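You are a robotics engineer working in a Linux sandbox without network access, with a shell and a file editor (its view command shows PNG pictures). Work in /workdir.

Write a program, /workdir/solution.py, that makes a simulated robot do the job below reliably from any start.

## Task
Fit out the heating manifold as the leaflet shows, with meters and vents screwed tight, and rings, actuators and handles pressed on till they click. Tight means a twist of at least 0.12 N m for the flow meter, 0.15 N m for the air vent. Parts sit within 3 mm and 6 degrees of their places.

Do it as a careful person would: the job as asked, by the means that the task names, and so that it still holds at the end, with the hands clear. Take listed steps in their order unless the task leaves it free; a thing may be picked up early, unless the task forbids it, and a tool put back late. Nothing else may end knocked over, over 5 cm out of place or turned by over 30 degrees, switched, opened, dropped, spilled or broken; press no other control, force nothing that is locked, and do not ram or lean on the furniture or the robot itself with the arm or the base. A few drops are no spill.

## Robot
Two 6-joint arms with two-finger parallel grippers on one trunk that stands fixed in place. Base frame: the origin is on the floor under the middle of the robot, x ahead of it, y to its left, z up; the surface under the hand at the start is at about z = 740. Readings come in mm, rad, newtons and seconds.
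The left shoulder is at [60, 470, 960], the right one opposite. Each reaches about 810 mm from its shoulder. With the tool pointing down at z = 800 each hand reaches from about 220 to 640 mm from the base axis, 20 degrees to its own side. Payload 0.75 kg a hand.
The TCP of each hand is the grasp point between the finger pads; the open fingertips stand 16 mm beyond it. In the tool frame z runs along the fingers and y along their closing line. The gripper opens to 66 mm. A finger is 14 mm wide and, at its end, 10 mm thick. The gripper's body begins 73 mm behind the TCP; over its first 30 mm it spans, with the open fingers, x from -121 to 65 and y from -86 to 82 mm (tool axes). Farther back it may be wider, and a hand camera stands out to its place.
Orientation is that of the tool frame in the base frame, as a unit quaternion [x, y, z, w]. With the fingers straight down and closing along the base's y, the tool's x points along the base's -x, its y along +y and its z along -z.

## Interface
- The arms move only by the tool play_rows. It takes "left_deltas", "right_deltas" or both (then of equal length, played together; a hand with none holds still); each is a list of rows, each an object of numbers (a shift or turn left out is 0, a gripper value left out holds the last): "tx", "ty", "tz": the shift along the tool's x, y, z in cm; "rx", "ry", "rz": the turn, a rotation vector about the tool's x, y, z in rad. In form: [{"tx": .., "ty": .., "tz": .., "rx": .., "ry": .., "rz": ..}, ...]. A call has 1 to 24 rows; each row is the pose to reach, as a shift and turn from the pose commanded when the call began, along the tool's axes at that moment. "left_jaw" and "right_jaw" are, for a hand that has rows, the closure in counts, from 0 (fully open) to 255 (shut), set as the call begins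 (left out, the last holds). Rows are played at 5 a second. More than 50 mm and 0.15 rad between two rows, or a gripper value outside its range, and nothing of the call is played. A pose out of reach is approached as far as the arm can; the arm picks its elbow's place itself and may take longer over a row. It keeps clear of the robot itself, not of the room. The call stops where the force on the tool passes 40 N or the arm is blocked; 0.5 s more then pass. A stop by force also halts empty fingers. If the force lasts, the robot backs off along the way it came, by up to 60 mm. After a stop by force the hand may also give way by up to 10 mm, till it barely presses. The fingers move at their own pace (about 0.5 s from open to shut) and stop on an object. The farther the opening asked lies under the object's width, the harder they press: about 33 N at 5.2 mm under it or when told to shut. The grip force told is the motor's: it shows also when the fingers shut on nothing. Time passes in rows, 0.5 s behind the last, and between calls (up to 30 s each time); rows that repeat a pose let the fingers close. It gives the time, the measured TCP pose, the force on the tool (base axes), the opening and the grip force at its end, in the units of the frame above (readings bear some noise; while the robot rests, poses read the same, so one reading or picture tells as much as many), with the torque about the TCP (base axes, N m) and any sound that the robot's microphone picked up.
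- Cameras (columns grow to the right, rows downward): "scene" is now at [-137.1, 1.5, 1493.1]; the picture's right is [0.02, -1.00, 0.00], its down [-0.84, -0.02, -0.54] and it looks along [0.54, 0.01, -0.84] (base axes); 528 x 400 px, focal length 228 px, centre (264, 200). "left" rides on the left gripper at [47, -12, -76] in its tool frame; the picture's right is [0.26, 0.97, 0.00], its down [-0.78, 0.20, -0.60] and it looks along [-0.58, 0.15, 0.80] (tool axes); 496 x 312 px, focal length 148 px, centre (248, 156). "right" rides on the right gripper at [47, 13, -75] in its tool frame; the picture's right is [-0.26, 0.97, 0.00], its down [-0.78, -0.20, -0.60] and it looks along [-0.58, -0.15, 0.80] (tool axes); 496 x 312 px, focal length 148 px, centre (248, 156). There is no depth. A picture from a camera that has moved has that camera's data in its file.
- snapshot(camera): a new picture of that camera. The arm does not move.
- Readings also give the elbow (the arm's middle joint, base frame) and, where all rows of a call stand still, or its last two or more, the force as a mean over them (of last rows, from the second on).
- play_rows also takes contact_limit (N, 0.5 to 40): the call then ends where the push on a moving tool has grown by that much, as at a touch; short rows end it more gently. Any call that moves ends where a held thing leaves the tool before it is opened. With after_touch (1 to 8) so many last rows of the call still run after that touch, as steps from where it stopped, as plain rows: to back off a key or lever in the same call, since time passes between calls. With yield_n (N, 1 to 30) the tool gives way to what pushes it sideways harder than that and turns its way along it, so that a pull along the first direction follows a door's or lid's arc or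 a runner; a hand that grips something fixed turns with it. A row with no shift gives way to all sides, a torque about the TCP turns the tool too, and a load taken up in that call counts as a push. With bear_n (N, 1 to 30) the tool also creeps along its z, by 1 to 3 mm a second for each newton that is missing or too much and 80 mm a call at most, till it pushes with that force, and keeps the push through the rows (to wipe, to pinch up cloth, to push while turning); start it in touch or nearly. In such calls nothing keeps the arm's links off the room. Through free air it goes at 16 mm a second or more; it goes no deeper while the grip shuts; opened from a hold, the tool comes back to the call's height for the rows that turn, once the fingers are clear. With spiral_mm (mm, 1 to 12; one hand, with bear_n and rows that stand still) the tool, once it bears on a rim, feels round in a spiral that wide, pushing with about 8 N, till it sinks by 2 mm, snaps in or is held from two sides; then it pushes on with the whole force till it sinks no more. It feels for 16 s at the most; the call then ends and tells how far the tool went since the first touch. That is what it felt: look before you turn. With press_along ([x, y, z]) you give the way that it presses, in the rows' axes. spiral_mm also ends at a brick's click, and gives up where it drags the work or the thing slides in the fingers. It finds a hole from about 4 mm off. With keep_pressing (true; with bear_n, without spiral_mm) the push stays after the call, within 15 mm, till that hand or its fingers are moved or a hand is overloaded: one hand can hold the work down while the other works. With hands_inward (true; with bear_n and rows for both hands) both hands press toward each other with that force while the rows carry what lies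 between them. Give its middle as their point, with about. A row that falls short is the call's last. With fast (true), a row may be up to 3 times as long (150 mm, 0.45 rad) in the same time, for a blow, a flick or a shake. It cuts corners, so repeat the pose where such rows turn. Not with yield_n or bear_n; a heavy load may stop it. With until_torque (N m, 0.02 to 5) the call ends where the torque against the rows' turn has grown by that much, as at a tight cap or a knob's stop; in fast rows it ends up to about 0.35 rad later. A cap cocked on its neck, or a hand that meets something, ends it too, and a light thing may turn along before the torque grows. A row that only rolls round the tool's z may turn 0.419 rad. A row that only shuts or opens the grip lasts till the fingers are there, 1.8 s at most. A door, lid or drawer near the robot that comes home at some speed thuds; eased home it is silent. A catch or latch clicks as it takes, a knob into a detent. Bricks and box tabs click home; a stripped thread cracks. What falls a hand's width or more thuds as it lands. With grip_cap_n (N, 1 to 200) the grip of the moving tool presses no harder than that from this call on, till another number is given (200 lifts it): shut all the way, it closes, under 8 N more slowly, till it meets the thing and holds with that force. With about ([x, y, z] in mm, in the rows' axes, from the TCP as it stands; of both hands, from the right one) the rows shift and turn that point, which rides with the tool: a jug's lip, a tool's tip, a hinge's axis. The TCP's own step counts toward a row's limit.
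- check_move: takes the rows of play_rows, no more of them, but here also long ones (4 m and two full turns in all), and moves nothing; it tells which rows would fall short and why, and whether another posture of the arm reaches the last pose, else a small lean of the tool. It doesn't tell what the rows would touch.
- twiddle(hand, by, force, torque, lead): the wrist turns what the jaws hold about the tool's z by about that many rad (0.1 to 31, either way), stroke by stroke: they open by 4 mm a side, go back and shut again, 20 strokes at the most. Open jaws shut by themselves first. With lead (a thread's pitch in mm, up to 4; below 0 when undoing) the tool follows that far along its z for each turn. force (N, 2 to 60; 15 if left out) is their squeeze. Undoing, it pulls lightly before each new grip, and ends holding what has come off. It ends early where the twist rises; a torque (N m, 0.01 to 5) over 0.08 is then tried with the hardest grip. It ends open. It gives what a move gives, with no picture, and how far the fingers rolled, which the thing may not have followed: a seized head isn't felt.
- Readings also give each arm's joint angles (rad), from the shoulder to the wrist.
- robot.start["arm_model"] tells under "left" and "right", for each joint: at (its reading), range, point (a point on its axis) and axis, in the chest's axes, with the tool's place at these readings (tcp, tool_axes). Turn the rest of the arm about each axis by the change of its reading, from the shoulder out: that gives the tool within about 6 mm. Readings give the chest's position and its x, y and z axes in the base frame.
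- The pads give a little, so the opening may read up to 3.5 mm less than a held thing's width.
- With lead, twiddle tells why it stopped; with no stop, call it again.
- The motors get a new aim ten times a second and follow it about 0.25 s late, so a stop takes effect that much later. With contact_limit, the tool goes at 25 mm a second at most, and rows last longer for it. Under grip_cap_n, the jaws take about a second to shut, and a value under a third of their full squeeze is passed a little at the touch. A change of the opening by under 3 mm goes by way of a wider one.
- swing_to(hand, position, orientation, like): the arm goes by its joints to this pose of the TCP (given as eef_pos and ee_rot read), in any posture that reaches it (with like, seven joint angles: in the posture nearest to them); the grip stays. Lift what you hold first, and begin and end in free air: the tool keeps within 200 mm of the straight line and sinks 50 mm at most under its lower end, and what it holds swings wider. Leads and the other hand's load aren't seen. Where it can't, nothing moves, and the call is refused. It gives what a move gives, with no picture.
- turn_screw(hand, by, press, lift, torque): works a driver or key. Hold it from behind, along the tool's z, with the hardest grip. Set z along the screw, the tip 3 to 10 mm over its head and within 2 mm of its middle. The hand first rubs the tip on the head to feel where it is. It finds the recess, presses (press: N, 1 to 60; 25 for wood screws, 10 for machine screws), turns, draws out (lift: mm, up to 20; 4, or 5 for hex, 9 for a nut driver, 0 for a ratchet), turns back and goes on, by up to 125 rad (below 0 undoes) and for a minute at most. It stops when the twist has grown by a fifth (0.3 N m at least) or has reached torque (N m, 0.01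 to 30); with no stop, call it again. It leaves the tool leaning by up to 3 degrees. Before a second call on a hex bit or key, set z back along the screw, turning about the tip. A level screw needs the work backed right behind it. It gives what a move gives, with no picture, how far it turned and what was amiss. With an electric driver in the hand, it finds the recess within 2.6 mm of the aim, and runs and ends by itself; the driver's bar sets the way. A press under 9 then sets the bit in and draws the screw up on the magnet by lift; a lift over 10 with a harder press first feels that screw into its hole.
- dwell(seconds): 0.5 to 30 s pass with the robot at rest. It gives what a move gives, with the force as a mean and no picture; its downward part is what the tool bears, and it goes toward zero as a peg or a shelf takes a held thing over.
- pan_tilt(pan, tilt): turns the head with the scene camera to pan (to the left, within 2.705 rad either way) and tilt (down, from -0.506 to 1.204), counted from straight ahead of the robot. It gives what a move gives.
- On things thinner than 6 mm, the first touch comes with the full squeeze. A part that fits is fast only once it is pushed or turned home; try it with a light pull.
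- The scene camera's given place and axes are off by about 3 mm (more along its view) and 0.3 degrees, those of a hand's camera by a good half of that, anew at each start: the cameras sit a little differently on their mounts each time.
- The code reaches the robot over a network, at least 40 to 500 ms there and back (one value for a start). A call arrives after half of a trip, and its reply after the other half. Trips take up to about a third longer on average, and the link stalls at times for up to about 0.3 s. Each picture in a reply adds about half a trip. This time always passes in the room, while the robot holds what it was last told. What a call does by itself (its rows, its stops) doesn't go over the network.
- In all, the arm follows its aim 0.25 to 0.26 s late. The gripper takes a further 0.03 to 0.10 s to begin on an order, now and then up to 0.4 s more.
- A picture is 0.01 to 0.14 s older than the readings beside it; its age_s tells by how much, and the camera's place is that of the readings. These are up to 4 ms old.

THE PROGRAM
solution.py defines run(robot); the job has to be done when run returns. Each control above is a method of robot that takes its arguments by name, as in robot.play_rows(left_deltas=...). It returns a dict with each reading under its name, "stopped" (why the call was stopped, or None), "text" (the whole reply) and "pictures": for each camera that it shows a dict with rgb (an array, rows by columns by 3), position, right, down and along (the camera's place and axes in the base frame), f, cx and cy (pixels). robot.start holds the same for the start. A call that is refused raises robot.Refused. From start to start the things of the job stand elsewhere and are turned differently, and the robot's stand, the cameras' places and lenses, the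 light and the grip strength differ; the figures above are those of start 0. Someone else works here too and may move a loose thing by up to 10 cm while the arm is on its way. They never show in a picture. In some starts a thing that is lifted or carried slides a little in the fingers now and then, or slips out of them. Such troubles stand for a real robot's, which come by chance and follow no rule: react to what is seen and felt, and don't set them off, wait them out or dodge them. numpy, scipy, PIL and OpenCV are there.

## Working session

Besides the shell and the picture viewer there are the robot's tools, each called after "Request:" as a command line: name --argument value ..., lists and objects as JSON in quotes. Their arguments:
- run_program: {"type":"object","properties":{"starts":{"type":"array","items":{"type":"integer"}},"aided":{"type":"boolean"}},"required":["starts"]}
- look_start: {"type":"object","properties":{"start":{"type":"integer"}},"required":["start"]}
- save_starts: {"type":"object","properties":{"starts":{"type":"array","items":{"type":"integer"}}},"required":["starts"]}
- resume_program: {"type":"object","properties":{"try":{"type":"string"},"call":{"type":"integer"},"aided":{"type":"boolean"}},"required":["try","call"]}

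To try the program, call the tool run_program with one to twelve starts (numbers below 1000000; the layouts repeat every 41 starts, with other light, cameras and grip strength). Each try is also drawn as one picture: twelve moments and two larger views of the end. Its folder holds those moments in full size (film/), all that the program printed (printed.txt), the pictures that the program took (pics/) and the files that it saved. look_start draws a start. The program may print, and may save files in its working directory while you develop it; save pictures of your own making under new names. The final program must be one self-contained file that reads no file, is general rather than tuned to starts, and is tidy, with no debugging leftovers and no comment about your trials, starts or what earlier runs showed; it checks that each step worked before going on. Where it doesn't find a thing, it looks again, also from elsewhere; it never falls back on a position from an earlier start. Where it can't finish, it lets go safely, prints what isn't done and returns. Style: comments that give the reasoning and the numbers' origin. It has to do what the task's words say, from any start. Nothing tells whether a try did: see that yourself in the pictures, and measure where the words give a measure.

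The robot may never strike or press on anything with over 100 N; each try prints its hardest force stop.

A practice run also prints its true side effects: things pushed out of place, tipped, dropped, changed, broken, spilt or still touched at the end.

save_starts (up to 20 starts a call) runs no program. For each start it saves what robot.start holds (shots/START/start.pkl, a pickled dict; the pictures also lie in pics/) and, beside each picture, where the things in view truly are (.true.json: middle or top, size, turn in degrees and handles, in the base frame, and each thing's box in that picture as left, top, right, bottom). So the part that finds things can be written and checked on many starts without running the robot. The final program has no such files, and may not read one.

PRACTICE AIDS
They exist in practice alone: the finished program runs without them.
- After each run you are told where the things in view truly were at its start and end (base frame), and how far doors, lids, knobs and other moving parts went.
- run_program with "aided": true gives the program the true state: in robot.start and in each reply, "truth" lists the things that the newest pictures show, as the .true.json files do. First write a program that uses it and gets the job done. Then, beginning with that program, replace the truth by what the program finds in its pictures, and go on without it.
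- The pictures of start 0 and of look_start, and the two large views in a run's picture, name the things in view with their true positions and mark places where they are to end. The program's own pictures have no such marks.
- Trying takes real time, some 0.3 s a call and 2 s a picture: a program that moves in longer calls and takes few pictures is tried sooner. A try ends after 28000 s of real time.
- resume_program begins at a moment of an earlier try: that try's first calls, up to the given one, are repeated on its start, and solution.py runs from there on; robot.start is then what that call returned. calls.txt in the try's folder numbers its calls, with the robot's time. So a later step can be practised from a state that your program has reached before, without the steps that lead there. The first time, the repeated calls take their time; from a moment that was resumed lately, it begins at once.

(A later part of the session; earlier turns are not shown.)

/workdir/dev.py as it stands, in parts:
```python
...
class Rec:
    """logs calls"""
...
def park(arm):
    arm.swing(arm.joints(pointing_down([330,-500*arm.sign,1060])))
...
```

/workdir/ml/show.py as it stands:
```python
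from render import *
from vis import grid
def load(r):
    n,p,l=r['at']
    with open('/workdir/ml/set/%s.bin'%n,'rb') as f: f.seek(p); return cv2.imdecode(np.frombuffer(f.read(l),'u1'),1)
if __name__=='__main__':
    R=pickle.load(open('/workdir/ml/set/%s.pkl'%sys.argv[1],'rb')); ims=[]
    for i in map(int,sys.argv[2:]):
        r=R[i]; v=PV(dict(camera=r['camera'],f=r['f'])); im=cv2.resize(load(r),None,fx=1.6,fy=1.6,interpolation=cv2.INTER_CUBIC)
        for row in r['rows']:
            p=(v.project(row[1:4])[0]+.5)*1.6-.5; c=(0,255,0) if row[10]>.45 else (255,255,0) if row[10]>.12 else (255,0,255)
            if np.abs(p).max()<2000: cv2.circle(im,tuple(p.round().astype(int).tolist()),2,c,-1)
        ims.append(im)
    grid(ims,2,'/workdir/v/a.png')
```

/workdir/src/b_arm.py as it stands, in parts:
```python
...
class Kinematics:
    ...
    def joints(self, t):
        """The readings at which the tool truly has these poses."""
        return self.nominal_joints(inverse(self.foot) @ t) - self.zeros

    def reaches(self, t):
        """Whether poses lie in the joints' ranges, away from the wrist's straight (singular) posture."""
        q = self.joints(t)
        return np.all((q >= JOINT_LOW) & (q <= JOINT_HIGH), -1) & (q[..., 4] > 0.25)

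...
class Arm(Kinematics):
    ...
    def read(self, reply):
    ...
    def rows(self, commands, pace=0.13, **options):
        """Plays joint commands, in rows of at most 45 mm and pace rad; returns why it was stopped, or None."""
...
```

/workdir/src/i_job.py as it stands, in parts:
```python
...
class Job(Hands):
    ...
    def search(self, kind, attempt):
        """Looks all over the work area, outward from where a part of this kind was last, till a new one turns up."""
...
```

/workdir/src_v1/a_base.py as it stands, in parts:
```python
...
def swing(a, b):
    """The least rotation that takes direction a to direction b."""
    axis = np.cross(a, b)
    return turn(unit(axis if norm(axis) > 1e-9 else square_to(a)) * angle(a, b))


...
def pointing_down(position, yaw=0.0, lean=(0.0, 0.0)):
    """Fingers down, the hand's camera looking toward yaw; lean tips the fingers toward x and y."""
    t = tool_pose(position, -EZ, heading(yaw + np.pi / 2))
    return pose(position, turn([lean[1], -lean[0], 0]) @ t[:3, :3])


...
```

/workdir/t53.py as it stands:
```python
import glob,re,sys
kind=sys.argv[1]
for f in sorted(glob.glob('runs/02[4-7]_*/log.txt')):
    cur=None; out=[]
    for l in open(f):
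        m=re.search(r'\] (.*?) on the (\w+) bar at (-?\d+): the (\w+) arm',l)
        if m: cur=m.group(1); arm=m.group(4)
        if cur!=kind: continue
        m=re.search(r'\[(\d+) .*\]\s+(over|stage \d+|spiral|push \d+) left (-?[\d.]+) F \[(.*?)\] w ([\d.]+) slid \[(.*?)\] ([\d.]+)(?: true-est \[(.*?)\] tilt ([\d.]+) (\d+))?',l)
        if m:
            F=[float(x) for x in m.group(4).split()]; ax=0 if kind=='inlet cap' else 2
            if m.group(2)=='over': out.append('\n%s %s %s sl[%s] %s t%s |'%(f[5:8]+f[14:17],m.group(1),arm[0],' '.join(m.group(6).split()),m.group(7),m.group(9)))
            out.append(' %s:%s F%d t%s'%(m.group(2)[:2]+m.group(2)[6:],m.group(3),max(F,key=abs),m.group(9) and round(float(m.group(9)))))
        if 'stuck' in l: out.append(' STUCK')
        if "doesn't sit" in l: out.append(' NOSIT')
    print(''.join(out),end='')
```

```bash
cd /workdir/ml; cat common.py | cut -c1-260; ls -la --time-style=+%d_%H:%M set* | awk '{print $6,$7}' | tr '\n' ' ' | cut -c1-2500; ps aux | grep build.py | head -2 | cut -c1-600
```

```text
import os; os.environ['OMP_NUM_THREADS']=os.environ['OPENBLAS_NUM_THREADS']='1'
from show import *
import net,glob,multiprocessing as mp
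from collections import defaultdict
cv2.setNumThreads(1)
_g={}
def chart_image(rgb,cam,f,axes,dist,n):
    if n not in _g: a=np.arange(n,dtype=F32)-F32((n-1)/2); u,v=np.meshgrid(a,a); _g[n]=np.stack([u.ravel(),v.ravel(),np.ones(n*n,F32),(u*u+v*v).ravel()])
    M=((cam[:3,:3].T@axes)[:,[0,1,2,2]]*[1/dist,1/dist,1,-1/(4*dist*dist)]).astype(F32); r=M@_g[n]; z=F32(f)/np.maximum(r[2],F32(.05))
    return cv2.remap(rgb,(r[0]*z+F32(247.5)).reshape(n,n),(r[1]*z+F32(155.5)).reshape(n,n),cv2.INTER_LINEAR)
_r=np.random.default_rng(5); LUTS=[(np.clip((np.arange(256)[:,None]/255)**np.exp(_r.normal(0,.1))*np.exp(_r.normal(0,.12)+_r.normal(0,.03,3)),0,1)*4-1.8).reshape(256,1,3).astype(F32) for _ in range(500)]
SATS=[(s*np.eye(3)+(1-s)/3).astype(F32) for s in np.exp(_r.normal(0,.13,50))]
def colour(im,rng,aug=True):
    if not aug: return im.astype(F32)*F32(4/255)-F32(1.8)
    u=rng.random(4)
    if u[0]<.1: im=cv2.GaussianBlur(im,(0,0),.5+6*u[0])
    x=cv2.LUT(im,LUTS[int(u[1]*500)]); return cv2.transform(x,SATS[int(u[3]*50)]) if u[2]<.4 else x
def ns(G):
    X=G/(np.linalg.norm(G)+1e-9); t=X.shape[0]>X.shape[1]; X=X.T if t else X
    for _ in range(5): A=X@X.T; X=3.4445*X+(-4.775*A+2.0315*A@A)@X
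    return X.T if t else X
def views(buf,P0):
    a=np.frombuffer(buf,F32); o=0; out=[]
    for l in P0:
        out.append([])
        for p in l: out[-1].append(a[o:o+p.size].reshape(p.shape)); o+=p.size
    return out
def sets(val):
    R,Rv=[],[]
    for f in sorted(glob.glob('/workdir/ml/set/*.pkl')): (Rv if os.path.basename(f)[:-4] in val.split(',') else R).extend(pickle.load(open(f,'rb')))
    return R,Rv
def args(**d):
    import argparse; ap=argparse.ArgumentParser(); ap.add_argument('out'); ap.add_argument('--init')
    for k,v in dict(dict(steps=2000,lr=2e-3,wd=.03,every=500,val='S116,S117',runw=1.,warm=150),**d).items(): ap.add_argument('--'+k,type=type(v),default=v)
    return ap.parse_args()
def fit(A,P0,make_step,report,tie=None):
    """make_step(rng) gives a function that adds one batch's gradient"""
    n=sum(p.size for l in P0 for p in l); print(n,'weights',flush=True); ctx=mp.get_context('fork'); pb=ctx.RawArray('f',n); gb=[ctx.RawArray('f',n) for _ in range(2)]; bar=ctx.Barrier(2); P=views(pb,P0); GG=[views(g,P0) for g in gb]
    for l,m in zip(P,P0):
        for p,q in zip(l,m): p[...]=q
    def worker(me):
        one=make_step(np.random.default_rng([me,int(time.time())])); S=defaultdict(float); t0=time.time(); mine=[(i,j) for i in range(len(P)) for j in range(len(P[i])) if i%2==me]
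        M={k:np.zeros_like(P[k[0]][k[1]]) for k in mine}; V={k:np.zeros_like(M[k]) for k in mine}; flat=np.frombuffer(gb[me],F32)
        for step in range(1,A.steps+1):
            flat[:]=0; one(P,GG[me],S); bar.wait(); lr=A.lr*min(step/A.warm,1,(1-step/(A.steps+1))/.8+.003)
            for i,j in mine:
                g=GG[0][i][j]+GG[1][i][j]; p=P[i][j]; m=M[i,j]; v=V[i,j]
                if not np.isfinite(g).all(): continue
                if tie: g=tie(i,j,g)
                if j!=1 and i<len(P)-1: m*=F32(.95); m+=g; p*=F32(1-lr*A.wd); p-=F32(lr*.2*np.sqrt(max(g.shape)))*ns(g+F32(.95)*m)
                else: m+=F32(.1)*(g-m); v+=F32(.005)*(g*g-v); p-=F32(lr*(1.5 if j==1 else .3))*m/(np.sqrt(v/F32(1-.995**step))+F32(1e-3))
                if tie and step%50==0: p[...]=tie(i,j,p)
            bar.wait()
            if me==0 and (step%A.every==0 or step==A.steps): print(step,int(time.time()-t0),report(P,S),flush=True); S.clear(); pickle.dump([[p.copy() for p in l] for l in P],open(A.out,'wb'))
    ctx.Process(target=worker,args=(1,),daemon=True).start(); worker(0)
  21_23:40 . 21_23:32 .. 21_23:33 R025_start104.bin 21_23:33 R025_start104.pkl 21_23:34 R025_start107.bin 21_23:34 R025_start107.pkl 21_23:34 R025_start108.bin 21_23:34 R025_start108.pkl 21_23:35 R025_start110.bin 21_23:35 R025_start110.pkl 21_23:36 R025_start118.bin 21_23:36 R025_start118.pkl 21_23:36 R025_start120.bin 21_23:36 R025_start120.pkl 21_23:37 R025_start124.bin 21_23:37 R025_start124.pkl 21_23:38 R025_start125.bin 21_23:38 R025_start125.pkl 21_23:38 R026_start101.bin 21_23:38 R026_start101.pkl 21_23:38 R026_start103.bin 21_23:38 R026_start103.pkl 21_23:38 R026_start107.bin 21_23:38 R026_start107.pkl 21_23:39 R026_start121.bin 21_23:39 R026_start121.pkl 21_23:40 R027_start126.bin 21_23:40 R027_start126.pkl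 21_23:32 R027_start133.bin 21_23:32 R027_start133.pkl 21_23:35 S100.bin 21_23:35 S100.pkl 21_23:36 S101.bin 21_23:36 S101.pkl 21_23:38 S102.bin 21_23:38 S102.pkl 21_23:39 S103.bin 21_23:39 S103.pkl 21_19:35 S104.bin 21_19:35 S104.pkl 21_19:35 S105.bin 21_19:35 S105.pkl 21_19:36 S106.bin 21_19:36 S106.pkl 21_19:37 S107.bin 21_19:37 S107.pkl 21_19:37 S108.bin 21_19:37 S108.pkl 21_19:32 S109.bin 21_19:32 S109.pkl 21_19:33 S110.bin 21_19:33 S110.pkl 21_19:33 S111.bin 21_19:33 S111.pkl 21_19:34 S112.bin 21_19:34 S112.pkl 21_19:35 S113.bin 21_19:35 S113.pkl 21_19:35 S114.bin 21_19:35 S114.pkl 21_19:36 S115.bin 21_19:36 S115.pkl 21_19:37 S116.bin 21_19:37 S116.pkl 21_19:37 S117.bin 21_19:37 S117.pkl 21_19:29 S118.bin 21_19:29 S118.pkl 21_19:30 S119.bin 21_19:30 S119.pkl 21_19:31 S120.bin 21_19:31 S120.pkl 21_19:31 S121.bin 21_19:31 S121.pkl 21_19:29 S122.bin 21_19:29 S122.pkl 21_19:30 S123.bin 21_19:30 S123.pkl 21_19:31 S124.bin 21_19:31 S124.pkl 21_19:32 S125.bin 21_19:32 S125.pkl 
```

```bash
cd /workdir/ml; python - <<'E'
s=open('common.py').read()
s=s.replace(".extend(pickle.load(open(f,'rb')))",".extend(r for r in pickle.load(open(f,'rb')) if 'real' in r)")
open('common.py','w').write(s)
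E
timeout 200 python fine.py /tmp/f.pkl --init F.pkl --steps 100 --every 50 --lr 3e-4 --val S100,R027_start133; timeout 200 python det.py /tmp/d.pkl --init D.pkl --steps 100 --every 50 --lr 3e-4 --val S100,R027_start133; cat det.py | cut -c1-330
```

```text
4660 pictures
446026 weights
50 23 fn 0.022 fp 0.201 |R 0.64 1.3% 2.1 1.0 |S 0.57 1.2% 2.2 1.5 |H 0.43 1.0% 1.8 0.7 |HR 1.07 2.5% 4.4 1.9 |M 0.74 1.5%  VAL |R 0.61 1.3% 2.2 0.9 |S 0.65 1.6% 2.5 1.6 |H 0.62 1.4% 2.9 1.1 |HR 0.80 2.0% 3.7 1.2 |M 0.72 2.1%
100 46 fn 0.030 fp 0.146 |R 0.59 1.3% 2.1 0.9 |S 0.64 1.4% 2.4 1.4 |H 0.43 1.0% 1.8 0.8 |HR 0.72 1.4% 3.2 1.2 |M 0.62 1.6%  VAL |R 0.62 1.3% 2.2 0.9 |S 0.66 1.6% 2.5 1.6 |H 0.64 1.4% 2.9 1.1 |HR 0.79 1.8% 3.6 1.2 |M 0.70 2.1%
4884 pictures
252601 weights
50 9 heat 0.881 fp 1.178 |R 3.8% 2.10 7.1 17.0 |S 3.8% 2.24 8.2 31.7 |M 9.1% 2.90 10.6 0.0  VAL heat 0.921 fp 1.204 |R 2.2% 2.06 7.7 15.7 |S 6.7% 2.30 8.5 28.8 |M 5.5% 2.39 11.4 0.0
100 20 heat 0.921 fp 0.980 |R 3.4% 2.19 7.8 15.9 |S 3.6% 2.02 7.3 30.1 |M 6.6% 2.41 10.2 0.0  VAL heat 0.900 fp 1.144 |R 1.8% 2.06 7.6 15.8 |S 7.5% 2.31 8.5 28.8 |M 4.5% 2.38 11.3 0.0
"""the net that proposes things; weights tied under quarter turns"""
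from common import *
NC,NO=17,9; SPEC=((4,32,32,2,9),(2,64,64,4,9),(1,96,192,1,1),(1,NC*NO,0,0,1))
CW=np.array([1.2,1,1.5,.8,1.2,1.3,1.3,1.3,1.2,.45,.9,1.1,1.1,.5,.15,.2,.6])
def crop(r,rgb,rng,n,aug=True):
    rows=r['rows']; cam=r['camera']; eye=cam[:3,3]; d=rows[:,1:4]-eye; rg=norm(d); d=d/rg[:,None]; k=rows[:,0].astype(int); vis=rows[:,10]
    w=CW[k]*(vis>.4)*(rg<480)*np.where(rg<125,.08,1)*np.where((rows[:,11]==1)&(k<9),1.5,1)*np.where(rows[:,11]>1.5,rows[:,11],1)
    H=r.get('hard',())
    if len(H) and rng.random()<.3:
        p=np.exp(np.minimum(H[:,10],2)*.5)*np.where(H[:,0]>14,.25,1); h=H[rng.choice(len(H),p=p/p.sum())]; z=unit(h[1:4]-eye); dist=np.clip((eye[2]-775)*1.1*2/(1+max(-z[2],.5)),90,480)*np.exp(rng.uniform(-.2,.15)); jit=n*.2
    elif rng.random()<.15 or w.sum()==0:
        z=unit(np.r_[(rng.uniform([0,0],[496,312])-[247.5,155.5])/r['f'],1])@cam[:3,:3].T; dist=np.clip((eye[2]-rng.uniform(750,820))/max(-z[2],.45),90,480); jit=0
    else:
        i=rng.choice(len(w),p=w/w.sum()); z=d[i]; dist=rg[i]*np.exp(rng.uniform(-.36,.3)+(rng.uniform(0,.22) if 8<k[i]<14 else 0)); jit=n*.25
    x=unit(np.cross(z,rng.normal(size=3))); y=np.cross(z,x); z=unit(z+(x*rng.uniform(-1,1)+y*rng.uniform(-1,1))*jit/dist); x=unit(x-z*(x@z)); axes=np.c_[x,np.cross(z,x)*rng.choice([-1,1]),z]
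    x=colour(chart_image(rgb,cam,r['f'],axes,dist,n),rng,aug)
    l=d@axes; p=l[:,:2]/np.maximum(1+l[:,2:],1e-3); px=2*dist*p+(n-1)/2; sc=dist*(1+(p*p).sum(1))/rg; m=n//8
    T=np.zeros((m,m,NC),F32); W=np.ones((m,m,NC),F32); regs=[]; cx=np.arange(m)*8+3.5; b=eye+z*dist-r['board']
    if not(-520<b[1]<330 and r['leaf']): W[...,16]=0
    if b[1]>420: W[...,15]=0
    if r.get('partial'): W*=.1
    use=np.flatnonzero((np.abs(px-(n-1)/2)<n/2+12).all(1)&(vis>.06)&(sc>.4)&(sc<2.3)); pos=[]
    for i in use:
        dx,dy=px[i,0]-cx,px[i,1]-cx; dd=np.hypot(dx[None],dy[:,None]); edge=n/2-np.abs(px[i]-(n-1)/2).max(); good=vis[i]>.4 and .62<sc[i]<1.75 and rg[i]<520 and edge>3
        W[...,k[i]][dd<(11 if good else 16)]=0
        if good: pos.append((i,dx,dy,dd,edge))
    for i,dx,dy,dd,edge in pos:
        T[...,k[i]][dd<6.5]=1; W[...,k[i]][dd<6.5]=1; iy,ix=np.nonzero(dd<10.5); t=np.full((len(ix),NO),np.nan,F32); t[:,1]=dx[ix]/8; t[:,2]=dy[iy]/8; t[:,3]=np.log(sc[i])*5
        def local(a): a=a@axes; return a-(l[i]+EZ)*(a@(l[i]+EZ))/(1+l[i,2])+2*EZ*(a@l[i])
        if rows[i,4]==rows[i,4]: t[:,4:7]=local(rows[i,4:7])
        if rows[i,7]==rows[i,7]:
            a=local(rows[i,7:10])
            if k[i]==1: t[:,4:7]=a*-np.sign(a[2])
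            else: t[:,7:]=a[0]**2-a[1]**2,2*a[0]*a[1]
        ww=np.where(dd[iy,ix]<6.5,1,.35); regs.append((iy,ix,k[i],t,ww/ww.sum()*(.3 if k[i] in(14,15) else 1)*np.clip(edge/24,.2,1)*min(vis[i]+.2,1),rows[i,11]!=F32(1.001)))
    return x,T,W,regs
LW=np.array([0,1.2,1.2,.7,2.5,2.5,2.5,1.6,1.6],F32)
def loss(out,batch,S):
    shape=out.shape; out=out.reshape(*shape[:3],NC,NO); g=np.zeros_like(out); T=np.stack([b[1] for b in batch]); W=np.stack([b[2] for b in batch]); p=1/(1+np.exp(-np.clip(out[...,0],-25,25))); e=p-T
    g[...,0]=W*e*np.where(T>0,1.,np.abs(e)*.9+.1)*1.5; S['heat']+=float((W*e*e).sum()); S['n']+=len(batch); S['fp']+=float(((p>.3)*(W>0)*(T==0)).sum())
    R=[(np.full(len(r[0]),j),r[0],r[1],np.full(len(r[0]),r[2]),r[3],r[4],np.full(len(r[0]),r[5]),np.full(len(r[0]),p[j,r[0],r[1],r[2]].max())) for j,b in enumerate(batch) for r in b[3] if len(r[0])]
    if R:
        j,iy,ix,k,t,w,real,top=(np.concatenate(c) for c in zip(*R)); o=out[j,iy,ix,k]; e=np.nan_to_num(o-t); err=np.hypot(e[:,1],e[:,2])*8; gr=np.zeros_like(e)
        for sl,delta in((slice(1,3),.06),(slice(3,4),.06),(slice(4,7),.04),(slice(7,9),.05)): gr[:,sl]=e[:,sl]/np.sqrt((e[:,sl]**2).sum(1,keepdims=True)+delta**2)
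        np.add.at(g,(j,iy,ix,k),gr*LW*w[:,None].astype(F32))
        for tag,m in(('R',real&(k<9)),('S',~real),('M',(k>8)&(k<14))):
            S[tag+'w']+=w[m].sum(); S[tag+'miss']+=(w*(top<.3))[m].sum()*100; S[tag+'off']+=(w*err)[m].sum(); S[tag+'sc']+=(w*np.abs(e[:,3])*20)[m].sum(); S[tag+'ax']+=(w*norm(e[:,4:7])*57)[m].sum()
    return g.reshape(shape)
def stream(R,pw,rng,n,per):
    buf=[]
    while True:
        for i in rng.choice(len(R),512,p=pw):
            rgb=load(R[i]); buf+=[crop(R[i],rgb,rng,n) for _ in range(per)]
            while len(buf)>(200 if n==96 else 30): j=rng.integers(len(buf)); buf[j],buf[-1]=buf[-1],buf[j]; yield buf.pop()
def fmt(S): return 'heat %.3f fp %.3f '%(S['heat']/S['n'],S['fp']/S['n'])+' '.join('|%s %.1f%% %.2f %.1f %.1f'%(t,*(S[t+k]/max(S[t+'w'],1e-9) for k in('miss','off','sc','ax'))) for t in 'RSM')
def sides(P):
    c=3; out=[]
    for l in P: out.append(int(round(np.sqrt(len(l[0])/c)))); c=l[-1].shape[1] if len(l)==3 else l[0].shape[1]
    return out
def quarter(w,f,first,k):
    """the weights (f*f*cin, cout) for the copy turned by k quarters"""
    w=np.rot90(w.reshape(f,f,-1,w.shape[-1]),k); return (w if first else np.roll(w,k*w.shape[2]//4,2)).reshape(-1,w.shape[-1])
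def make_tie(P):
    fs=sides(P); n=len(P)
    def tie(i,j,g):
        if i==n-1: return g
        q=g.shape[1]//4
        if j==1: return np.tile(g.reshape(len(g),4,q).mean(1),4)
        f=fs[i] if j==0 else 1; b=sum(quarter(g[:,k*q:(k+1)*q],f,i==0,-k) for k in range(4))*F32(.25)
        return np.hstack([quarter(b,f,i==0,k) for k in range(4)])
    return tie
if __name__=='__main__':
    A=args(batch=12,every=1000); R,Rv=sets(A.val); pw=np.array([(A.runw if r['at'][0][0]=='R' else 1.)*(1.5 if r['real'] else 1) for r in R]); pw/=pw.sum(); rng=np.random.default_rng(0); val=[]
    for r in [Rv[i] for i in rng.integers(len(Rv),size=500)]: c=crop(r,load(r),rng,96,False); val.append((np.round((c[0]+1.8)*255/4).astype('u1'),*c[1:]))
    if A.init: P0=pickle.load(open(A.init,'rb')); tie=make_tie(P0)
    else:
        P0=net.init(SPEC,1,rng); tie=make_tie(P0); P0=[[tie(i,j,p)*F32(2) for j,p in enumerate(l)] for i,l in enumerate(P0)]; P0[-1][1][0,::NO]=-5
    def make_step(rng):
        small,big=stream(R,pw,rng,96,5),stream(R,pw,rng,160,2)
        def one(P,G,S):
            for src,cnt in [(small,4)]*(A.batch//6)+[(big,1)]*(A.batch//12):
                b=[next(src) for _ in range(cnt)]; keep=[]; c=np.ones((cnt,1),F32); out=net.forward(P,np.stack([c[0] for c in b]),c,keep); net.backward(P,keep,c,loss(out,b,S),G)
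        return one
    def report(P,S):
        Sv=defaultdict(float)
        for j in range(0,len(val),4): loss(net.forward(P,colour(np.stack([c[0] for c in val[j:j+4]]),0,False),np.ones((4,1),F32)),val[j:j+4],Sv)
        return fmt(S)+'  VAL '+fmt(Sv)
    print(len(R),'pictures'); fit(A,P0,make_step,report,tie)
```

```bash
cd /workdir/ml; nohup sh -c 'while pgrep -f "build.py [01]" >/dev/null; do sleep 5; done; python fine.py f2.pkl --init F.pkl --steps 28000 --lr 1.2e-3 --runw 2 --val S116,R027_start129 > f2.log 2>&1; python det.py d2.pkl --init D.pkl --steps 28000 --lr 1.2e-3 --runw 2 --val S116,R027_start129 > d2.log 2>&1' >/dev/null 2>&1 &
sleep 1; pgrep -af "build.py [01]" | cut -c1-120; cd /workdir; cat runlib.py | cut -c1-300
```

```text
import os; os.environ['OMP_NUM_THREADS']=os.environ['OPENBLAS_NUM_THREADS']='1'
from dataA import *
from vis import *
from i_job import *
import glob
NAMES=['flow meter','lock ring','valve insert','valve actuator','air vent','dial thermometer','blue wing handle','red wing handle','inlet cap']
def load_run(name):
    p='/workdir/runs/%s/'%name; arms=[Kinematics(s,a[0],a[1]) for s,a in zip(('left','right'),pickle.load(open(p+'cal.pkl','rb')))]
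    for a,c in zip(arms,pickle.load(open(p+'cal.pkl','rb'))): a.calibrate(c[2])
    V=[]
    with open(p+'views.pkl','rb') as f:
        while True:
            try: V.append(DV(pickle.load(f),arms))
            except EOFError: break
    return arms,V
def outline(w,kind,P,col=(255,0,255)):
    for sol in apply(P,kind.solids): cv2.polylines(w.rgb,[cv2.convexHull(np.round(w.project(sol)[0]*16).astype('i'))],True,col,1,cv2.LINE_AA,4)
def text(im,s,y=12): cv2.putText(im,s,(2,y),0,.42,(0,255,255),1); return im
class Off(Job):
    def __init__(s,name,call):
        p='/workdir/runs/%s/ck/'%name; n=max(int(f[:-4]) for f in os.listdir(p) if int(f[:-4])<=call); st=pickle.load(open(p+'%d.pkl'%n,'rb')); s.call=n
        sc=s.scene=Scene(); s.arms=[]
        for side,(sh,m,u,c,k,j,pk) in zip(('left','right'),st['arms']): a=Kinematics(side,sh,m); a.calibrate(u); a.side,a.q,a.load,a.opening=side,c,None,66; a.tool=a.true(c); s.arms.append(a)
        for t,(f,d) in zip(sc.seats,st['seats']): t.filled,t.done=f,d
        for f,(x,w) in zip((sc.manifold,sc.board),st['fix']): f.state,f.weight=x,w
        sc.table_edge=st['edge']; sc.located=True
        for d in st['things']: t=Thing.__new__(Thing); t.__dict__.update(d); t.scene=sc; t.kind=KINDS[t.mark] if t.mark<PORT else None; sc.things.append(t)
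        s.planner=Planner(sc,s.arms)
def plan_image(sc,c,th=None,half=75,size=300):
    H=Heights(sc.solids([th])); k=(np.array(c[:2])-H.CORNER).astype(int); im=np.clip((H.plans[0][k[0]-half:k[0]+half,k[1]-half:k[1]+half]/10-740)*2.5+40,0,255).astype('u1'); im=cv2.cvtColor(cv2.resize(im,(size,size),interpolation=0),cv2.COLOR_GRAY2RGB)
    if th:
        for sol in apply(th.pose,th.kind.solids): cv2.polylines(im,[cv2.convexHull(np.round((sol[:,:2]-c[:2]+half)[:,::-1]*size/2/half).astype('i'))],True,(255,0,255),1)
    return im[::-1,::-1].copy()
def near_views(V,c,n,lo=0,hi=1e9):
    W=[v for v in V if lo<=v.call<=hi and v.shows(c,400) and not v.hides(c)]
    return sorted(W,key=lambda v:norm(v.eye-c))[:n]
def why(P,sc,th):
    kind=th.kind; H=Heights(sc.solids([th])); g=P.any_grasp[kind]; F=frames_of(kind,th.pose); T=(F[:,None]@g['tool']).reshape(-1,4,4); W=np.tile(g['span'],len(F))
    m=(-T[:,2,2]>np.cos(58*DEG))&(np.abs(T[:,2,1])<.7); T,W=T[m],W[m]; r=np.any([a.reaches(T) for a in P.arms],0); b=H.gap(apply(T,BODY),3)>6; f=H.gap(finger_points(T,W),0)>1.2
    return 'lean %d reach %d body %d fingers %d reach+body %d reach+fingers %d body+fingers %d all %d'%(m.sum(),r.sum(),b.sum(),f.sum(),(r&b).sum(),(r&f).sum(),(b&f).sum(),(r&b&f).sum())
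```

```bash
cd /workdir; grep -h spiral runs/02[4-7]_*/calls.log | sed -E 's/.*\] \[[^]]*\] \[[^]]*\] \[[^]]*\] //' | cut -c1-260 | sed -E 's/[0-9]+(\.[0-9]+)?/N/g' | sort | uniq -c | sort -rn | head -20; for s in "129 1346" "129 1347" "129 1348" "131 1535" "131 1536" "131 1548" "131 1549" "133 1406" "133 1407"; do set -- $s; grep "^$2 " runs/027_start$1/calls.log | grep spiral | cut -c1-20,150-620; done; grep -A5 -E "^\[(1345|1382) " runs/027_start129/log.txt | head -0; grep -E "over|stage|spiral|aim" runs/027_start131/log.txt | tail -n 12 | cut -c1-170;  grep -E "over|stage|spiral|aim" runs/027_start133/log.txt | tail -n 18 | cut -c1-170
```

```text
      9 the right tool went since the first touch: [N, N, -N] stopped in row N (right hand): it sank and bears again, or is held from two sides; the commanded pose is now the measured one
      4 the right tool went since the first touch: [N, -N, -N] stopped in row N (right hand): it sank and bears again, or is held from two sides; the commanded pose is now the measured one
      3 the right tool went since the first touch: [N, N, -N]
      3 the right tool went since the first touch: [-N, -N, -N] heard: snap stopped in row N (right hand): it sank and bears again, or is held from two sides; the commanded pose is now the measured one
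      3 the left tool went since the first touch: [-N, -N, N] stops so far: N, the hardest at N N
      2 the right tool went since the first touch: [N, -N, -N] heard: snap stopped in row N (right hand): it sank and bears again, or is held from two sides; the commanded pose is now the measured one
      2 the right tool went since the first touch: [N, -N, -N]
      2 the right tool went since the first touch: [-N, N, -N] stopped in row N (right hand): it sank and bears again, or is held from two sides; the commanded pose is now the measured one
      2 the right tool went since the first touch: [-N, N, -N]
      2 the right tool went since the first touch: [-N, -N, -N] heard: snap stops so far: N, the hardest at N N stopped in row N (right hand): it sank and bears again, or is held from two sides; the commanded pose is now the measured one
      2 the left tool went since the first touch: [-N, N, -N] heard: snap stopped in row N (left hand): it sank and bears again, or is held from two sides; the commanded pose is now the measured one
      2 the left tool went since the first touch: [-N, -N, -N] stopped in row N (left hand): it sank and bears again, or is held from two sides; the commanded pose is now the measured one
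      1 the right tool went since the first touch: [N, N, -N] heard: snap stops so far: N, the hardest at N N stopped in row N (right hand): it sank and bears again, or is held from two sides; the commanded pose is now the measured one
      1 the right tool went since the first touch: [N, -N, N] stopped in row N (right hand): it sank and bears again, or is held from two sides; the commanded pose is now the measured one
      1 the right tool went since the first touch: [N, -N, N]
      1 the right tool went since the first touch: [-N, N, -N] heard: snap stopped in row N (right hand): it sank and bears again, or is held from two sides; the commanded pose is now the measured one
      1 the right tool went since the first touch: [-N, -N, -N]
      1 the left tool went since the first touch: [N, N, -N] heard: snap stopped in row N (left hand): it sank and bears again, or is held from two sides; the commanded pose is now the measured one
      1 the left tool went since the first touch: [N, -N, N] stops so far: N, the hardest at N N stopped in row N (left hand): it sank and bears again, or is held from two sides; the commanded pose is now the measured one
      1 the left tool went since the first touch: [N, -N, -N] stopped in row N (left hand): it sank and bears again, or is held from two sides; the commanded pose is now the measured one
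1347 2500.4 play_row0.9476075169840547]} 38.0 66.2 [350.1, -38.7, 806.2] [330.4, -487.9, 1060.7] [-1.0, 2.3, 0.5] [0.7, -0.4, 1.0] the left tool went since the first touch: [-6.0, -9.8, -0.8] stopped in row 2 (left hand): it sank and bears again, or is held from two sides; the commanded pose is now the measured one
1535 2782.4 play_row0.5085792940079361]} 55.9 37.4 [329.9, 498.2, 1060.7] [446.4, -133.3, 799.5] [0.1, 0.0, -0.6] [-0.5, 8.5, -2.7] the right tool went since the first touch: [0.8, -1.6, -6.1]
1548 2816.1 play_row 0.41882482031674156]} 55.9 37.4 [329.8, 498.2, 1060.7] [445.9, -134.0, 800.0] [0.7, 0.0, -0.2] [2.3, 12.9, 2.3] the right tool went since the first touch: [-1.1, -2.3, -7.9]
1406 2729.2 play_row.7543566693577184]} 37.5 26.6 [511.3, -76.5, 831.1] [321.4, -499.6, 1060.9] [4.7, 9.6, -3.1] [0.6, -0.6, 1.0] the left tool went since the first touch: [-2.3, -1.8, 2.5] stops so far: 1, the hardest at 50 N
[1484 p208 t2667 c122]    stage 10 left 17.1 F [ 6.  6. -2.] w 37.4 slid [ 0.8 -0.5] 3.7 true-est [ 2.5  0.8 -0.2] tilt 87 90
[1485 p208 t2673 c122]    spiral left 0.4 F [ 0. -1.  0.] w 37.4 slid [ 0.8 -0.5] 3.7 true-est [ 1.4  0.5 -0.3] tilt 90 88
[1525 p219 t2752 c128]    aim marks 4 [ 499.97 -342.58  269.91] w 37.4 slid [0.4 0.2] 1.7 true-est [ 1.9  0.8 -0.9] tilt 90 92
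[1527 p220 t2755 c128]    aim marks 3 [ 500.07 -342.76  269.91] w 37.4 slid [0.6 0.2] 2.8 true-est [ 1.9  0.8 -0.9] tilt 92 91
[1533 p220 t2764 c128]    over left 19.6 F [ 2.  3. -2.] w 37.4 slid [0.6 0.2] 2.8 true-est [ 1.8  0.6 -0.8] tilt 92 90
[1534 p220 t2765 c128]    stage 10 left 16.6 F [ 4.  8. -2.] w 37.4 slid [0.6 0.2] 2.8 true-est [ 2.2  0.6 -1. ] tilt 93 90
[1535 p220 t2782 c128]    spiral left 15.3 F [-0.  8. -3.] w 37.4 slid [0.6 0.2] 2.8 true-est [1.7 0.8 0.5] tilt 90 88
[1539 p221 t2787 c128]    aim marks 4 [ 499.87 -342.78  269.87] w 37.4 slid [ 0.5 -0.7] 6.3 true-est [ 1.8  0.8 -1. ] tilt 87 93
[1541 p222 t2790 c128]    aim marks 2 [ 500.14 -342.85  269.98] w 37.4 slid [ 1.2 -0.9] 8.7 true-est [ 2.4  1.  -0.9] tilt 90 92
[1546 p222 t2797 c128]    over left 21.8 F [-0.  0.  1.] w 37.4 slid [ 1.2 -0.9] 8.7 true-est [ 2.3  1.5 -0.8] tilt 93 90
[1547 p222 t2799 c128]    stage 10 left 16.4 F [ 4.  8. -2.] w 37.4 slid [ 1.2 -0.9] 8.7 true-est [ 1.7  0.9 -0.8] tilt 93 90
[1548 p222 t2816 c128]    spiral left 14.4 F [ 2. 13.  2.] w 37.4 slid [ 1.2 -0.9] 8.7 true-est [1.3 0.9 0. ] tilt 90 88
[1376 p203 t2656 c129]    spiral left 0.2 F [-0. -1.  4.] w 12.6 slid [0.5 0.5] 0.3 true-est [-3.3 -1.1 -0.2] tilt 0 1
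[1396 p206 t2698 c130]    aim marks 5 [ 451.58 -293.88  268.23] w 37.6 slid [-0.6 -0.6] 1.0 true-est [-1.1 -2.3 -1.5] tilt 90 91
[1398 p207 t2701 c130]    aim marks 2 [ 451.77 -293.92  268.2 ] w 37.6 slid [-0.7 -0.7] 0.8 true-est [-1.9 -2.5 -1.9] tilt 89 90
[1404 p207 t2710 c130]    over left 20.9 F [ 2. -2. -2.] w 37.6 slid [-0.7 -0.7] 0.8 true-est [-1.  -1.9 -2.1] tilt 89 90
[1405 p207 t2712 c130]    stage 10 left 16.4 F [-5.  8.  1.] w 37.6 slid [-0.7 -0.7] 0.8 true-est [-1.3 -2.2 -2.1] tilt 89 90
[1406 p207 t2729 c130]    spiral left 15.1 F [ 5. 10. -3.] w 37.5 slid [-0.7 -0.7] 0.8 true-est [-1.7 -1.  -0.7] tilt 91 87
[1410 p208 t2734 c131]    aim marks 5 [ 452.48 -293.65  268.46] w 37.5 slid [-0.7 -2. ] 6.0 true-est [-1.7 -2.1 -2.3] tilt 93 95
[1412 p209 t2738 c131]    aim marks 2 [ 452.63 -293.49  268.43] w 37.5 slid [-0.7 -1.1] 5.2 true-est [-1.9 -1.5 -1.8] tilt 88 89
[1416 p209 t2744 c131]    over left 21.7 F [-5.  3.  1.] w 37.5 slid [-0.7 -1.1] 5.2 true-est [-1.3 -1.3 -1.2] tilt 89 90
[1417 p209 t2746 c131]    stage 10 left 12.1 F [-4.  5.  1.] w 37.5 slid [-0.7 -1.1] 5.2 true-est [-1.4 -1.7 -0.8] tilt 89 90
[1418 p209 t2748 c131]    stage 0 left 3.7 F [-10.  12.   3.] w 37.2 slid [-0.7 -1.1] 5.2 true-est [-2.  -1.2 -0.2] tilt 100 89
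[1419 p209 t2755 c131]    spiral left -6.7 F [-1.  2.  1.] w 37.8 slid [-0.7 -1.1] 5.2 true-est [-2.4 -0.7 -0.5] tilt 91 85
[1457 p215 t2840 c135]    aim marks 2 [ 453.36 -295.96  266.53] w 37.4 slid [1.4 0.3] 13.2 true-est [-1.6 -2.2 -0.9] tilt 90 77
[1480 p220 t2890 c136]    aim marks 3 [ 453.22 -296.38  266.62] w 37.9 slid [ 0.2 -0.2] 1.4 true-est [-1.6 -1.6 -1.7] tilt 90 92
[1482 p221 t2893 c136]    aim marks 1 [ 453.49 -296.06  266.71] w 37.9 slid [ 0.1 -0.2] 1.3 true-est [-1.4 -1.6 -0.8] tilt 89 90
[1487 p221 t2901 c136]    over left 21.9 F [-1.  0.  1.] w 37.9 slid [ 0.1 -0.2] 1.3 true-est [-2.2 -1.7 -1. ] tilt 89 90
[1488 p221 t2903 c136]    stage 10 left 11.0 F [-4.  4.  0.] w 37.9 slid [ 0.1 -0.2] 1.3 true-est [-1.5 -1.8 -0.8] tilt 89 90
[1489 p221 t2905 c136]    stage 0 left 0.4 F [-3.  6.  0.] w 37.9 slid [ 0.1 -0.2] 1.3 true-est [-2.1 -1.3 -1.6] tilt 88 90
```

```bash
cd /workdir; for k in 'flow meter' 'air vent' actuator 'lock ring' 'blue handle' 'red handle'; do echo; echo "$k"; python t53.py "$k" | grep -E "sp:|STUCK|NOSIT" | cut -c1-200; python t53.py "$k" | grep -c ov:; done
```

```text
flow meter
027126 300 r sl[-0.8 0.3] 2.3 t2 | ov:18.5 F3 t2 st8:11.2 F7 t2 sp:4.0 F5 t0
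027127 174 r sl[0.2 0.4] 1.9 t2 | ov:20.1 F-1 t2 st8:13.3 F10 t2 sp:10.4 F9 t2 STUCK
027130 329 r sl[2.8 11.7] 1.5 t5 | ov:19.8 F2 t5 st8:13.5 F16 t0 sp:12.6 F10 t0 STUCK
027130 342 r sl[1.8 17.9] 3.2 t4 | ov:17.9 F1 t4 st8:15.0 F14 t4 sp:4.6 F-2 t7
26

air vent
027131 1045 r sl[-0.2 0.2] 1.3 t1 | ov:18.3 F0 t1 st7:12.5 F12 t1 sp:3.0 F3 t0
6

actuator
027129 941 l sl[-0.2 -0.3] 1.0 t2 | ov:31.8 F-2 t2 st20:16.9 F1 t1 st3:7.2 F8 t1 sp:-1.3 F4 t0
027131 876 r sl[0.9 1.] 4.4 t5 | ov:32.1 F1 t5 st20:20.6 F1 t4 st3:8.8 F8 t4 sp:-0.8 F4 t0
027132 746 r sl[0. 0.] 0.0 t161 | ov:30.7 F2 t161 st20:22.2 F4 t161 st3:21.1 F21 t162 sp:20.1 F6 t170 STUCK
027132 756 r sl[9.1 11.8] 22.3 t169 | ov:30.7 F-1 t169 st20:20.8 F-1 t169 st3:14.8 F14 t161 sp:13.7 F7 t161 STUCK
027133 959 r sl[1.5 -0.4] 0.2 t1 | ov:31.8 F-2 t1 st20:21.5 F0 t1 st3:6.6 F2 t1 sp:0.2 F-1 t0
13

lock ring
027132 499 r sl[-0.4 -0.7] 2.5 t2 | ov:55.2 F-3 t2 st44:45.5 F1 t2 st8:11.9 F6 t2 sp:-0.1 F-3 t1
027133 515 r sl[0.2 -0.3] 3.3 t5 | ov:56.4 F5 t5 st44:45.3 F2 t5 st8:9.9 F-1 t5 st0:2.5 F2 t5 sp:0.7 F0 t1
24

blue handle
027129 1233 l sl[-0.6 1.] 1.0 t1 | ov:16.3 F-2 t1 st4:9.6 F5 t0 sp:-0.7 F3 t0
027133 1342 r sl[0.3 -0.2] 0.9 t1 | ov:14.6 F2 t1 st4:9.6 F14 t1 sp:-0.1 F-3 t0
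3

red handle
027129 1282 l sl[0.6 0.3] 2.5 t3 | ov:16.5 F-5 t3 st4:9.8 F2 t3 sp:-1.4 F-2 t0
027131 1271 r sl[1.3 0.8] 0.9 t2 | ov:16.7 F-3 t2 st4:5.6 F2 t1 st0:2.7 F2 t1 sp:1.2 F-2 t0
027133 1374 r sl[0.5 0.5] 0.3 t0 | ov:14.2 F-3 t0 st4:9.8 F7 t0 sp:0.2 F4 t0
3
```

```bash
cd /workdir; p(){ grep -E "^($2) " runs/027_start$1/calls.log | sed -E "s/'press_along.*\]\}/}/" | cut -c1-260; }; p 131 "1483|1484|1485|1533|1534|1535|1546|1547|1548"; p 133 "1404|1405|1406"; p 129 "1382|1383|1384"; grep -E "DONE inlet|inspect" runs/027_start13[13]/log.txt | tail -n 30 | grep -B1 "DONE inlet" | cut -c6-150; grep "^\[[0-9]* .*board \[" runs/027_start13[13]/log.txt | cut -c1-130
```

```text
1483 2664.7 play_rows {'right_deltas': 3, 'right_jaw': 255} 55.9 37.4 [330.3, 498.2, 1060.3] [542.5, -132.6, 821.8] [0.6, 1.5, 0.5] [3.4, 4.5, -2.0] 
1484 2666.6 play_rows {'right_deltas': 6, 'right_jaw': 255} 55.9 37.4 [330.3, 498.2, 1060.3] [537.6, -135.3, 822.1] [0.1, 0.1, -0.3] [5.5, 6.3, -1.7] 
1485 2673.4 play_rows {'right_deltas': 2, 'right_jaw': 255, 'bear_n': 12, 'spiral_mm': 4.5, } 55.9 37.4 [330.2, 498.2, 1060.4] [541.1, -153.6, 825.6] [0.5, 0.1, 0.5] [0.0, -1.2, 0.1] the right tool went since the first touch: [5.9, -17.1, 2.0] stopped in row 2
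1533 2763.5 play_rows {'right_deltas': 3, 'right_jaw': 255} 55.9 37.4 [329.9, 498.2, 1060.7] [447.5, -128.0, 805.0] [0.2, -0.2, -0.2] [2.0, 3.3, -2.3] 
1534 2765.3 play_rows {'right_deltas': 6, 'right_jaw': 255} 55.9 37.4 [329.9, 498.2, 1060.7] [445.9, -131.1, 805.5] [1.1, -1.2, 0.1] [4.2, 8.2, -1.9] 
1535 2782.4 play_rows {'right_deltas': 2, 'right_jaw': 255, 'bear_n': 12, 'spiral_mm': 4.5, } 55.9 37.4 [329.9, 498.2, 1060.7] [446.4, -133.3, 799.5] [0.1, 0.0, -0.6] [-0.5, 8.5, -2.7] the right tool went since the first touch: [0.8, -1.6, -6.1]
1546 2796.9 play_rows {'right_deltas': 3, 'right_jaw': 255} 55.9 37.4 [329.9, 498.2, 1060.7] [449.5, -125.5, 807.4] [0.8, -0.1, 0.8] [-0.2, 0.3, 1.4] 
1547 2798.8 play_rows {'right_deltas': 6, 'right_jaw': 255} 55.9 37.4 [329.9, 498.2, 1060.7] [447.6, -131.1, 807.4] [-0.1, 0.1, 0.4] [4.0, 8.1, -1.8] 
1548 2816.1 play_rows {'right_deltas': 2, 'right_jaw': 255, 'bear_n': 12, 'spiral_mm': 4.5, } 55.9 37.4 [329.8, 498.2, 1060.7] [445.9, -134.0, 800.0] [0.7, 0.0, -0.2] [2.3, 12.9, 2.3] the right tool went since the first touch: [-1.1, -2.3, -7.9]
1404 2710.2 play_rows {'left_deltas': 3, 'left_jaw': 255} 37.6 26.6 [508.4, -69.4, 828.6] [321.5, -499.6, 1060.8] [1.8, -1.9, -1.6] [0.1, -0.3, -0.3] stops so far: 1, the hardest at 50 N
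1405 2712.2 play_rows {'left_deltas': 6, 'left_jaw': 255} 37.6 26.6 [514.3, -74.4, 829.0] [321.5, -499.6, 1060.8] [-4.7, 8.4, 0.9] [-0.4, 0.1, 0.7] stops so far: 1, the hardest at 50 N
1406 2729.2 play_rows {'left_deltas': 2, 'left_jaw': 255, 'bear_n': 12, 'spiral_mm': 4.5, } 37.5 26.6 [511.3, -76.5, 831.1] [321.4, -499.6, 1060.9] [4.7, 9.6, -3.1] [0.6, -0.6, 1.0] the left tool went since the first touch: [-2.3, -1.8, 2.5] stops so far: 1, t
1382 2567.2 play_rows {'left_deltas': 3, 'left_jaw': 255} 37.3 66.2 [354.8, -20.1, 806.1] [330.1, -488.3, 1060.6] [-0.1, -0.3, 0.6] [-0.3, -0.3, 0.4] 
1383 2569.2 play_rows {'left_deltas': 6, 'left_jaw': 255} 37.3 66.2 [357.0, -25.8, 807.1] [330.1, -488.3, 1060.6] [-6.2, 9.7, 5.2] [0.9, -1.5, 0.3] 
1384 2573.4 play_rows {'left_deltas': 2, 'left_jaw': 255, 'bear_n': 12, 'spiral_mm': 4.5, } 37.3 66.2 [357.1, -40.6, 806.2] [330.1, -488.3, 1060.6] [-1.4, 2.2, 4.2] [0.7, 0.2, -0.4] the left tool went since the first touch: [-1.3, -15.6, -0.8] stopped in row 2
027_start131/log.txt:[1496 p211 t2695 c122]    inspect seen 1.00 out -0.1 sd 0.9 off 0.0 tilt 5 [ 2.7  1.3 -1. ] 90
027_start131/log.txt:[1496 p211 t2695 c122] DONE inlet cap on the red bar at -187 [ 2.7  1.3 -1. ] 90

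027_start133/log.txt:[1427 p210 t2773 c131]    inspect seen 1.00 out 0.3 sd 1.0 off 0.2 tilt 5 [-1.  -3.7 -1. ] 90
027_start133/log.txt:[1427 p210 t2773 c131] DONE inlet cap on the red bar at -187 [-1.  -3.7 -1. ] 90

027_start133/log.txt:[1502 p224 t2936 c137]    inspect seen 1.00 out 0.4 sd 0.9 off 0.1 tilt 3 [-1.6 -3.1  0. ] 90
027_start133/log.txt:[1502 p224 t2936 c137] DONE inlet cap on the blue bar at -187 [-1.6 -3.1  0. ] 90

027_start133/log.txt:[1510 p228 t2952 c137]    inspect seen 1.00 out 0.8 sd 1.0 off 0.2 tilt 8 [-1.7 -3.1 -1. ] 90
027_start133/log.txt:[1510 p228 t2952 c137] DONE inlet cap on the red bar at -187 [-1.7 -3.1 -1. ] 90
027_start133/log.txt:[1512 p229 t2955 c137]    inspect seen 1.00 out 0.9 sd 1.0 off 2.1 tilt 8 [-2.  -2.8  0. ] 90
027_start133/log.txt:[1512 p229 t2955 c137] DONE inlet cap on the blue bar at -187 [-2.  -2.8  0. ] 90
runs/027_start131/log.txt:[74 p32 t136 c27] board [499.34  95.29   0.  ] manifold [ 500.61 -342.56    4.72] edge 301.0 parts [3, 3
runs/027_start133/log.txt:[74 p32 t146 c26] board [452.76 148.14   0.  ] manifold [ 455.23 -289.11    4.72] edge 256.0 parts [4, 3
```

```bash
cd /workdir; cat > t54.py <<'E'
import re,sys,glob,numpy as np
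np.set_printoptions(precision=1,suppress=True,linewidth=200)
kind=sys.argv[1]
for d in sorted(glob.glob('runs/027_*')):
    C={int(l.split()[0]):l for l in open(d+'/calls.log')}; cur=None
    for l in open(d+'/log.txt'):
        m=re.search(r'\] (.*?) on the (\w+) bar at (-?\d+): the (\w+) arm',l)
        if m: cur=m.group(1); arm=m.group(4)
        if cur!=kind or not l.startswith('['): continue
        n=int(l[1:].split()[0])
        if ' aim ' in l: a=n
        if ' over ' in l:
            P=[np.array(eval(re.findall(r'\[[^\]]*\]',C[i].split('}')[1])[arm=='right'])) for i in range(a+1,n+2)]
            ax=[0,2] if kind=='inlet cap' else [0,1]
            print(d[-3:],n,arm[0],' '.join(str((p-P[-2])[ax]) for p in P[:-2]),'| next',P[-1]-P[-2])
E
python t54.py 'inlet cap'; python t54.py 'valve insert'
```

```text
129 1310 l [1.4 2.7] [1.4 2.8] [1.2 1. ] | next [ 1.2 -8.6 -0.2]
129 1345 l [0.9 1.4] | next [ 6.4 -3.4 -4.4]
129 1382 l [1.3 1.8] | next [ 2.2 -5.7  1. ]
131 1483 r [-1.4  4.7] [-1.3  4.7] [-0.4  2.6] [-0.6  2.5] [1.2 3.9] | next [-4.9 -2.7  0.3]
131 1533 r [-1.7 -0.7] [-2.1 -0.7] [-0.3 -0.6] [1.7 2.6] [1.7 0.1] | next [-1.6 -3.1  0.5]
131 1546 r [-0.8 -0.3] [-0.6  0.5] [0.9 1.3] [0.9 1.6] | next [-1.9 -5.6  0. ]
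133 1404 l [2.7 2.9] [2.7 2.9] [1.9 2.4] [1.1 2.8] [1.2 0.3] | next [ 5.9 -5.   0.4]
133 1416 l [1.  3.4] [1.  3.5] [0.6 2.7] | next [  0.9 -10.1   1.8]
133 1487 l [-0.7  2.8] [0.4 3. ] [0.5 0.8] [0.1 0.3] | next [ -0.8 -11.1   1.8]
126 589 r [-1.2 -0.2] | next [  0.5   0.4 -11.2]
126 644 r [-1.2 -0.1] [-0.5 -0.3] [2.5 0.9] [ 1.3 -1.5] [ 0.  -0.5] | next [  0.9   0.4 -12.6]
127 550 r [-1.4  0.6] [-0.7 -0.5] [1.4 0.2] [0.5 1.2] [ 0.  -0.6] | next [  0.6   1.  -12.8]
127 649 r [ 0.2 -2.8] [ 0.9 -2.6] [ 1.6 -2.3] [-1.1 -1. ] [ 1.3 -0.1] | next [ -0.2  -0.5 -12.3]
128 550 r [-0.8 -1.2] [ 1.  -0.6] [ 0.2 -1.3] [-0.8  0. ] | next [ 0.6  0.3 -8.1]
128 630 r [-0.9 -2.1] [-0.2 -1.5] [ 0.8 -0.3] | next [ -0.4   1.  -12.6]
128 1202 r [5.1 4.7] [5.3 4.8] [1.1 1. ] [0.4 0.7] | next [ 2.5  2.7 -2. ]
128 1258 r [-1.8  0.3] [-1.8 -0.3] | next [  0.2   0.8 -11.7]
129 579 r [ 0.  -0.5] [0.5 0.1] | next [ 0.2  1.4 -8.2]
129 668 r [-1.3  0.8] [-0.5  0. ] | next [ -0.3   1.3 -10.9]
129 789 r [ 1.  -0.2] [-0.3 -0.7] [0.8 0.4] [0.  0.4] [0.1 0.1] | next [  1.1   0.3 -11.5]
130 598 r [-0.7  0.9] [0.9 0.7] [2.1 0.9] [1. 0.] [1.7 1.1] | next [ 3.  -0.8 -7.1]
130 641 r [-0.9  1.9] [-0.8  1.9] [-1.1  0.3] [-0.2 -0.2] [-0.3 -0.2] | next [ -0.7   0.6 -11.2]
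130 708 r  | next [ 2.5  1.1 -7.8]
130 741 r  | next [ -7.8   0.7 -15.6]
130 816 r  | next [ -5.7   1.  -15.1]
131 597 r [-0.2  0. ] | next [ 0.8 -0.2 -6.2]
131 657 r [0.  1.5] [-0.2  1.2] [0.7 1.6] [1.4 0.8] [ 0.4 -1.3] | next [  0.1   0.3 -11.4]
131 705 r [-1.  -0.5] [-0.8 -0.7] | next [  0.1  -0.2 -10.6]
132 522 r [-0.1  1.2] | next [  2.6   0.6 -10. ]
132 582 r [-0.9 -0.1] [ 0.1 -0.7] | next [  1.1  -0.2 -10.6]
132 636 r [-0.8  0.4] [-0.8  0.3] [-0.8  0.2] [-0.9  0.1] [-0.9 -0.4] | next [ 0.2  0.5 -9.7]
133 671 r [-1.1  0.5] [-0.8  0.3] [ 0.6 -0.9] | next [  0.4  -0.3 -11.3]
133 749 r [-1.   0.2] [-0.5  0.5] [ 0.5 -0.5] | next [ -0.3   0.9 -11.9]
133 794 r  | next [  0.4   0.3 -11.1]
```

```bash
cd /workdir; cp solution.py stub_dev.py; cat > exp_stick.py <<'E'
from dev import *
def go(robot):
    robot=Rec(robot); arms=[Arm(robot,'left'),Arm(robot,'right')]; rng=np.random.default_rng(1); D=[]
    park(arms[0]); park(arms[1])
    for a in arms:
        for p,yaw,lean in (([480,-330,930],0.6,(0,0)),([450,-110,930],1.5,(0,-.6)),([400,-200,930],-.5,(.2,0))):
            p=np.array(p)*[1,a.sign,1]; T=pointing_down(p,yaw*a.sign,np.array(lean)*[1,a.sign])
            if not a.reaches(T): continue
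            a.swing(a.joints(T)); base=a.command.copy(); rec=[(a.command.copy(),a.q.copy(),a.sag(a.q),0)]
            for k in range(30):
                if k%6==5: aim=a.command; mode=1
                else:
                    aim=np.where(rng.random(6)<.25,a.command,np.where(rng.random(6)<.4,a.command+rng.uniform(-.006,.006,6),base+rng.uniform(-1,1,6)*(1.8*STICTION+.008))); mode=2
                a.rows([aim]*3); rec.append((a.command.copy(),a.q.copy(),a.sag(a.q),mode))
            D.append((a.side,rec)); pickle.dump(D,open('stick.pkl','wb'))
        park(a)
E
cat > solution.py <<'E'
import sys; sys.path.insert(0,'/workdir')
from exp_stick import go
def run(robot): go(robot)
E
```

```text
(no output)
```

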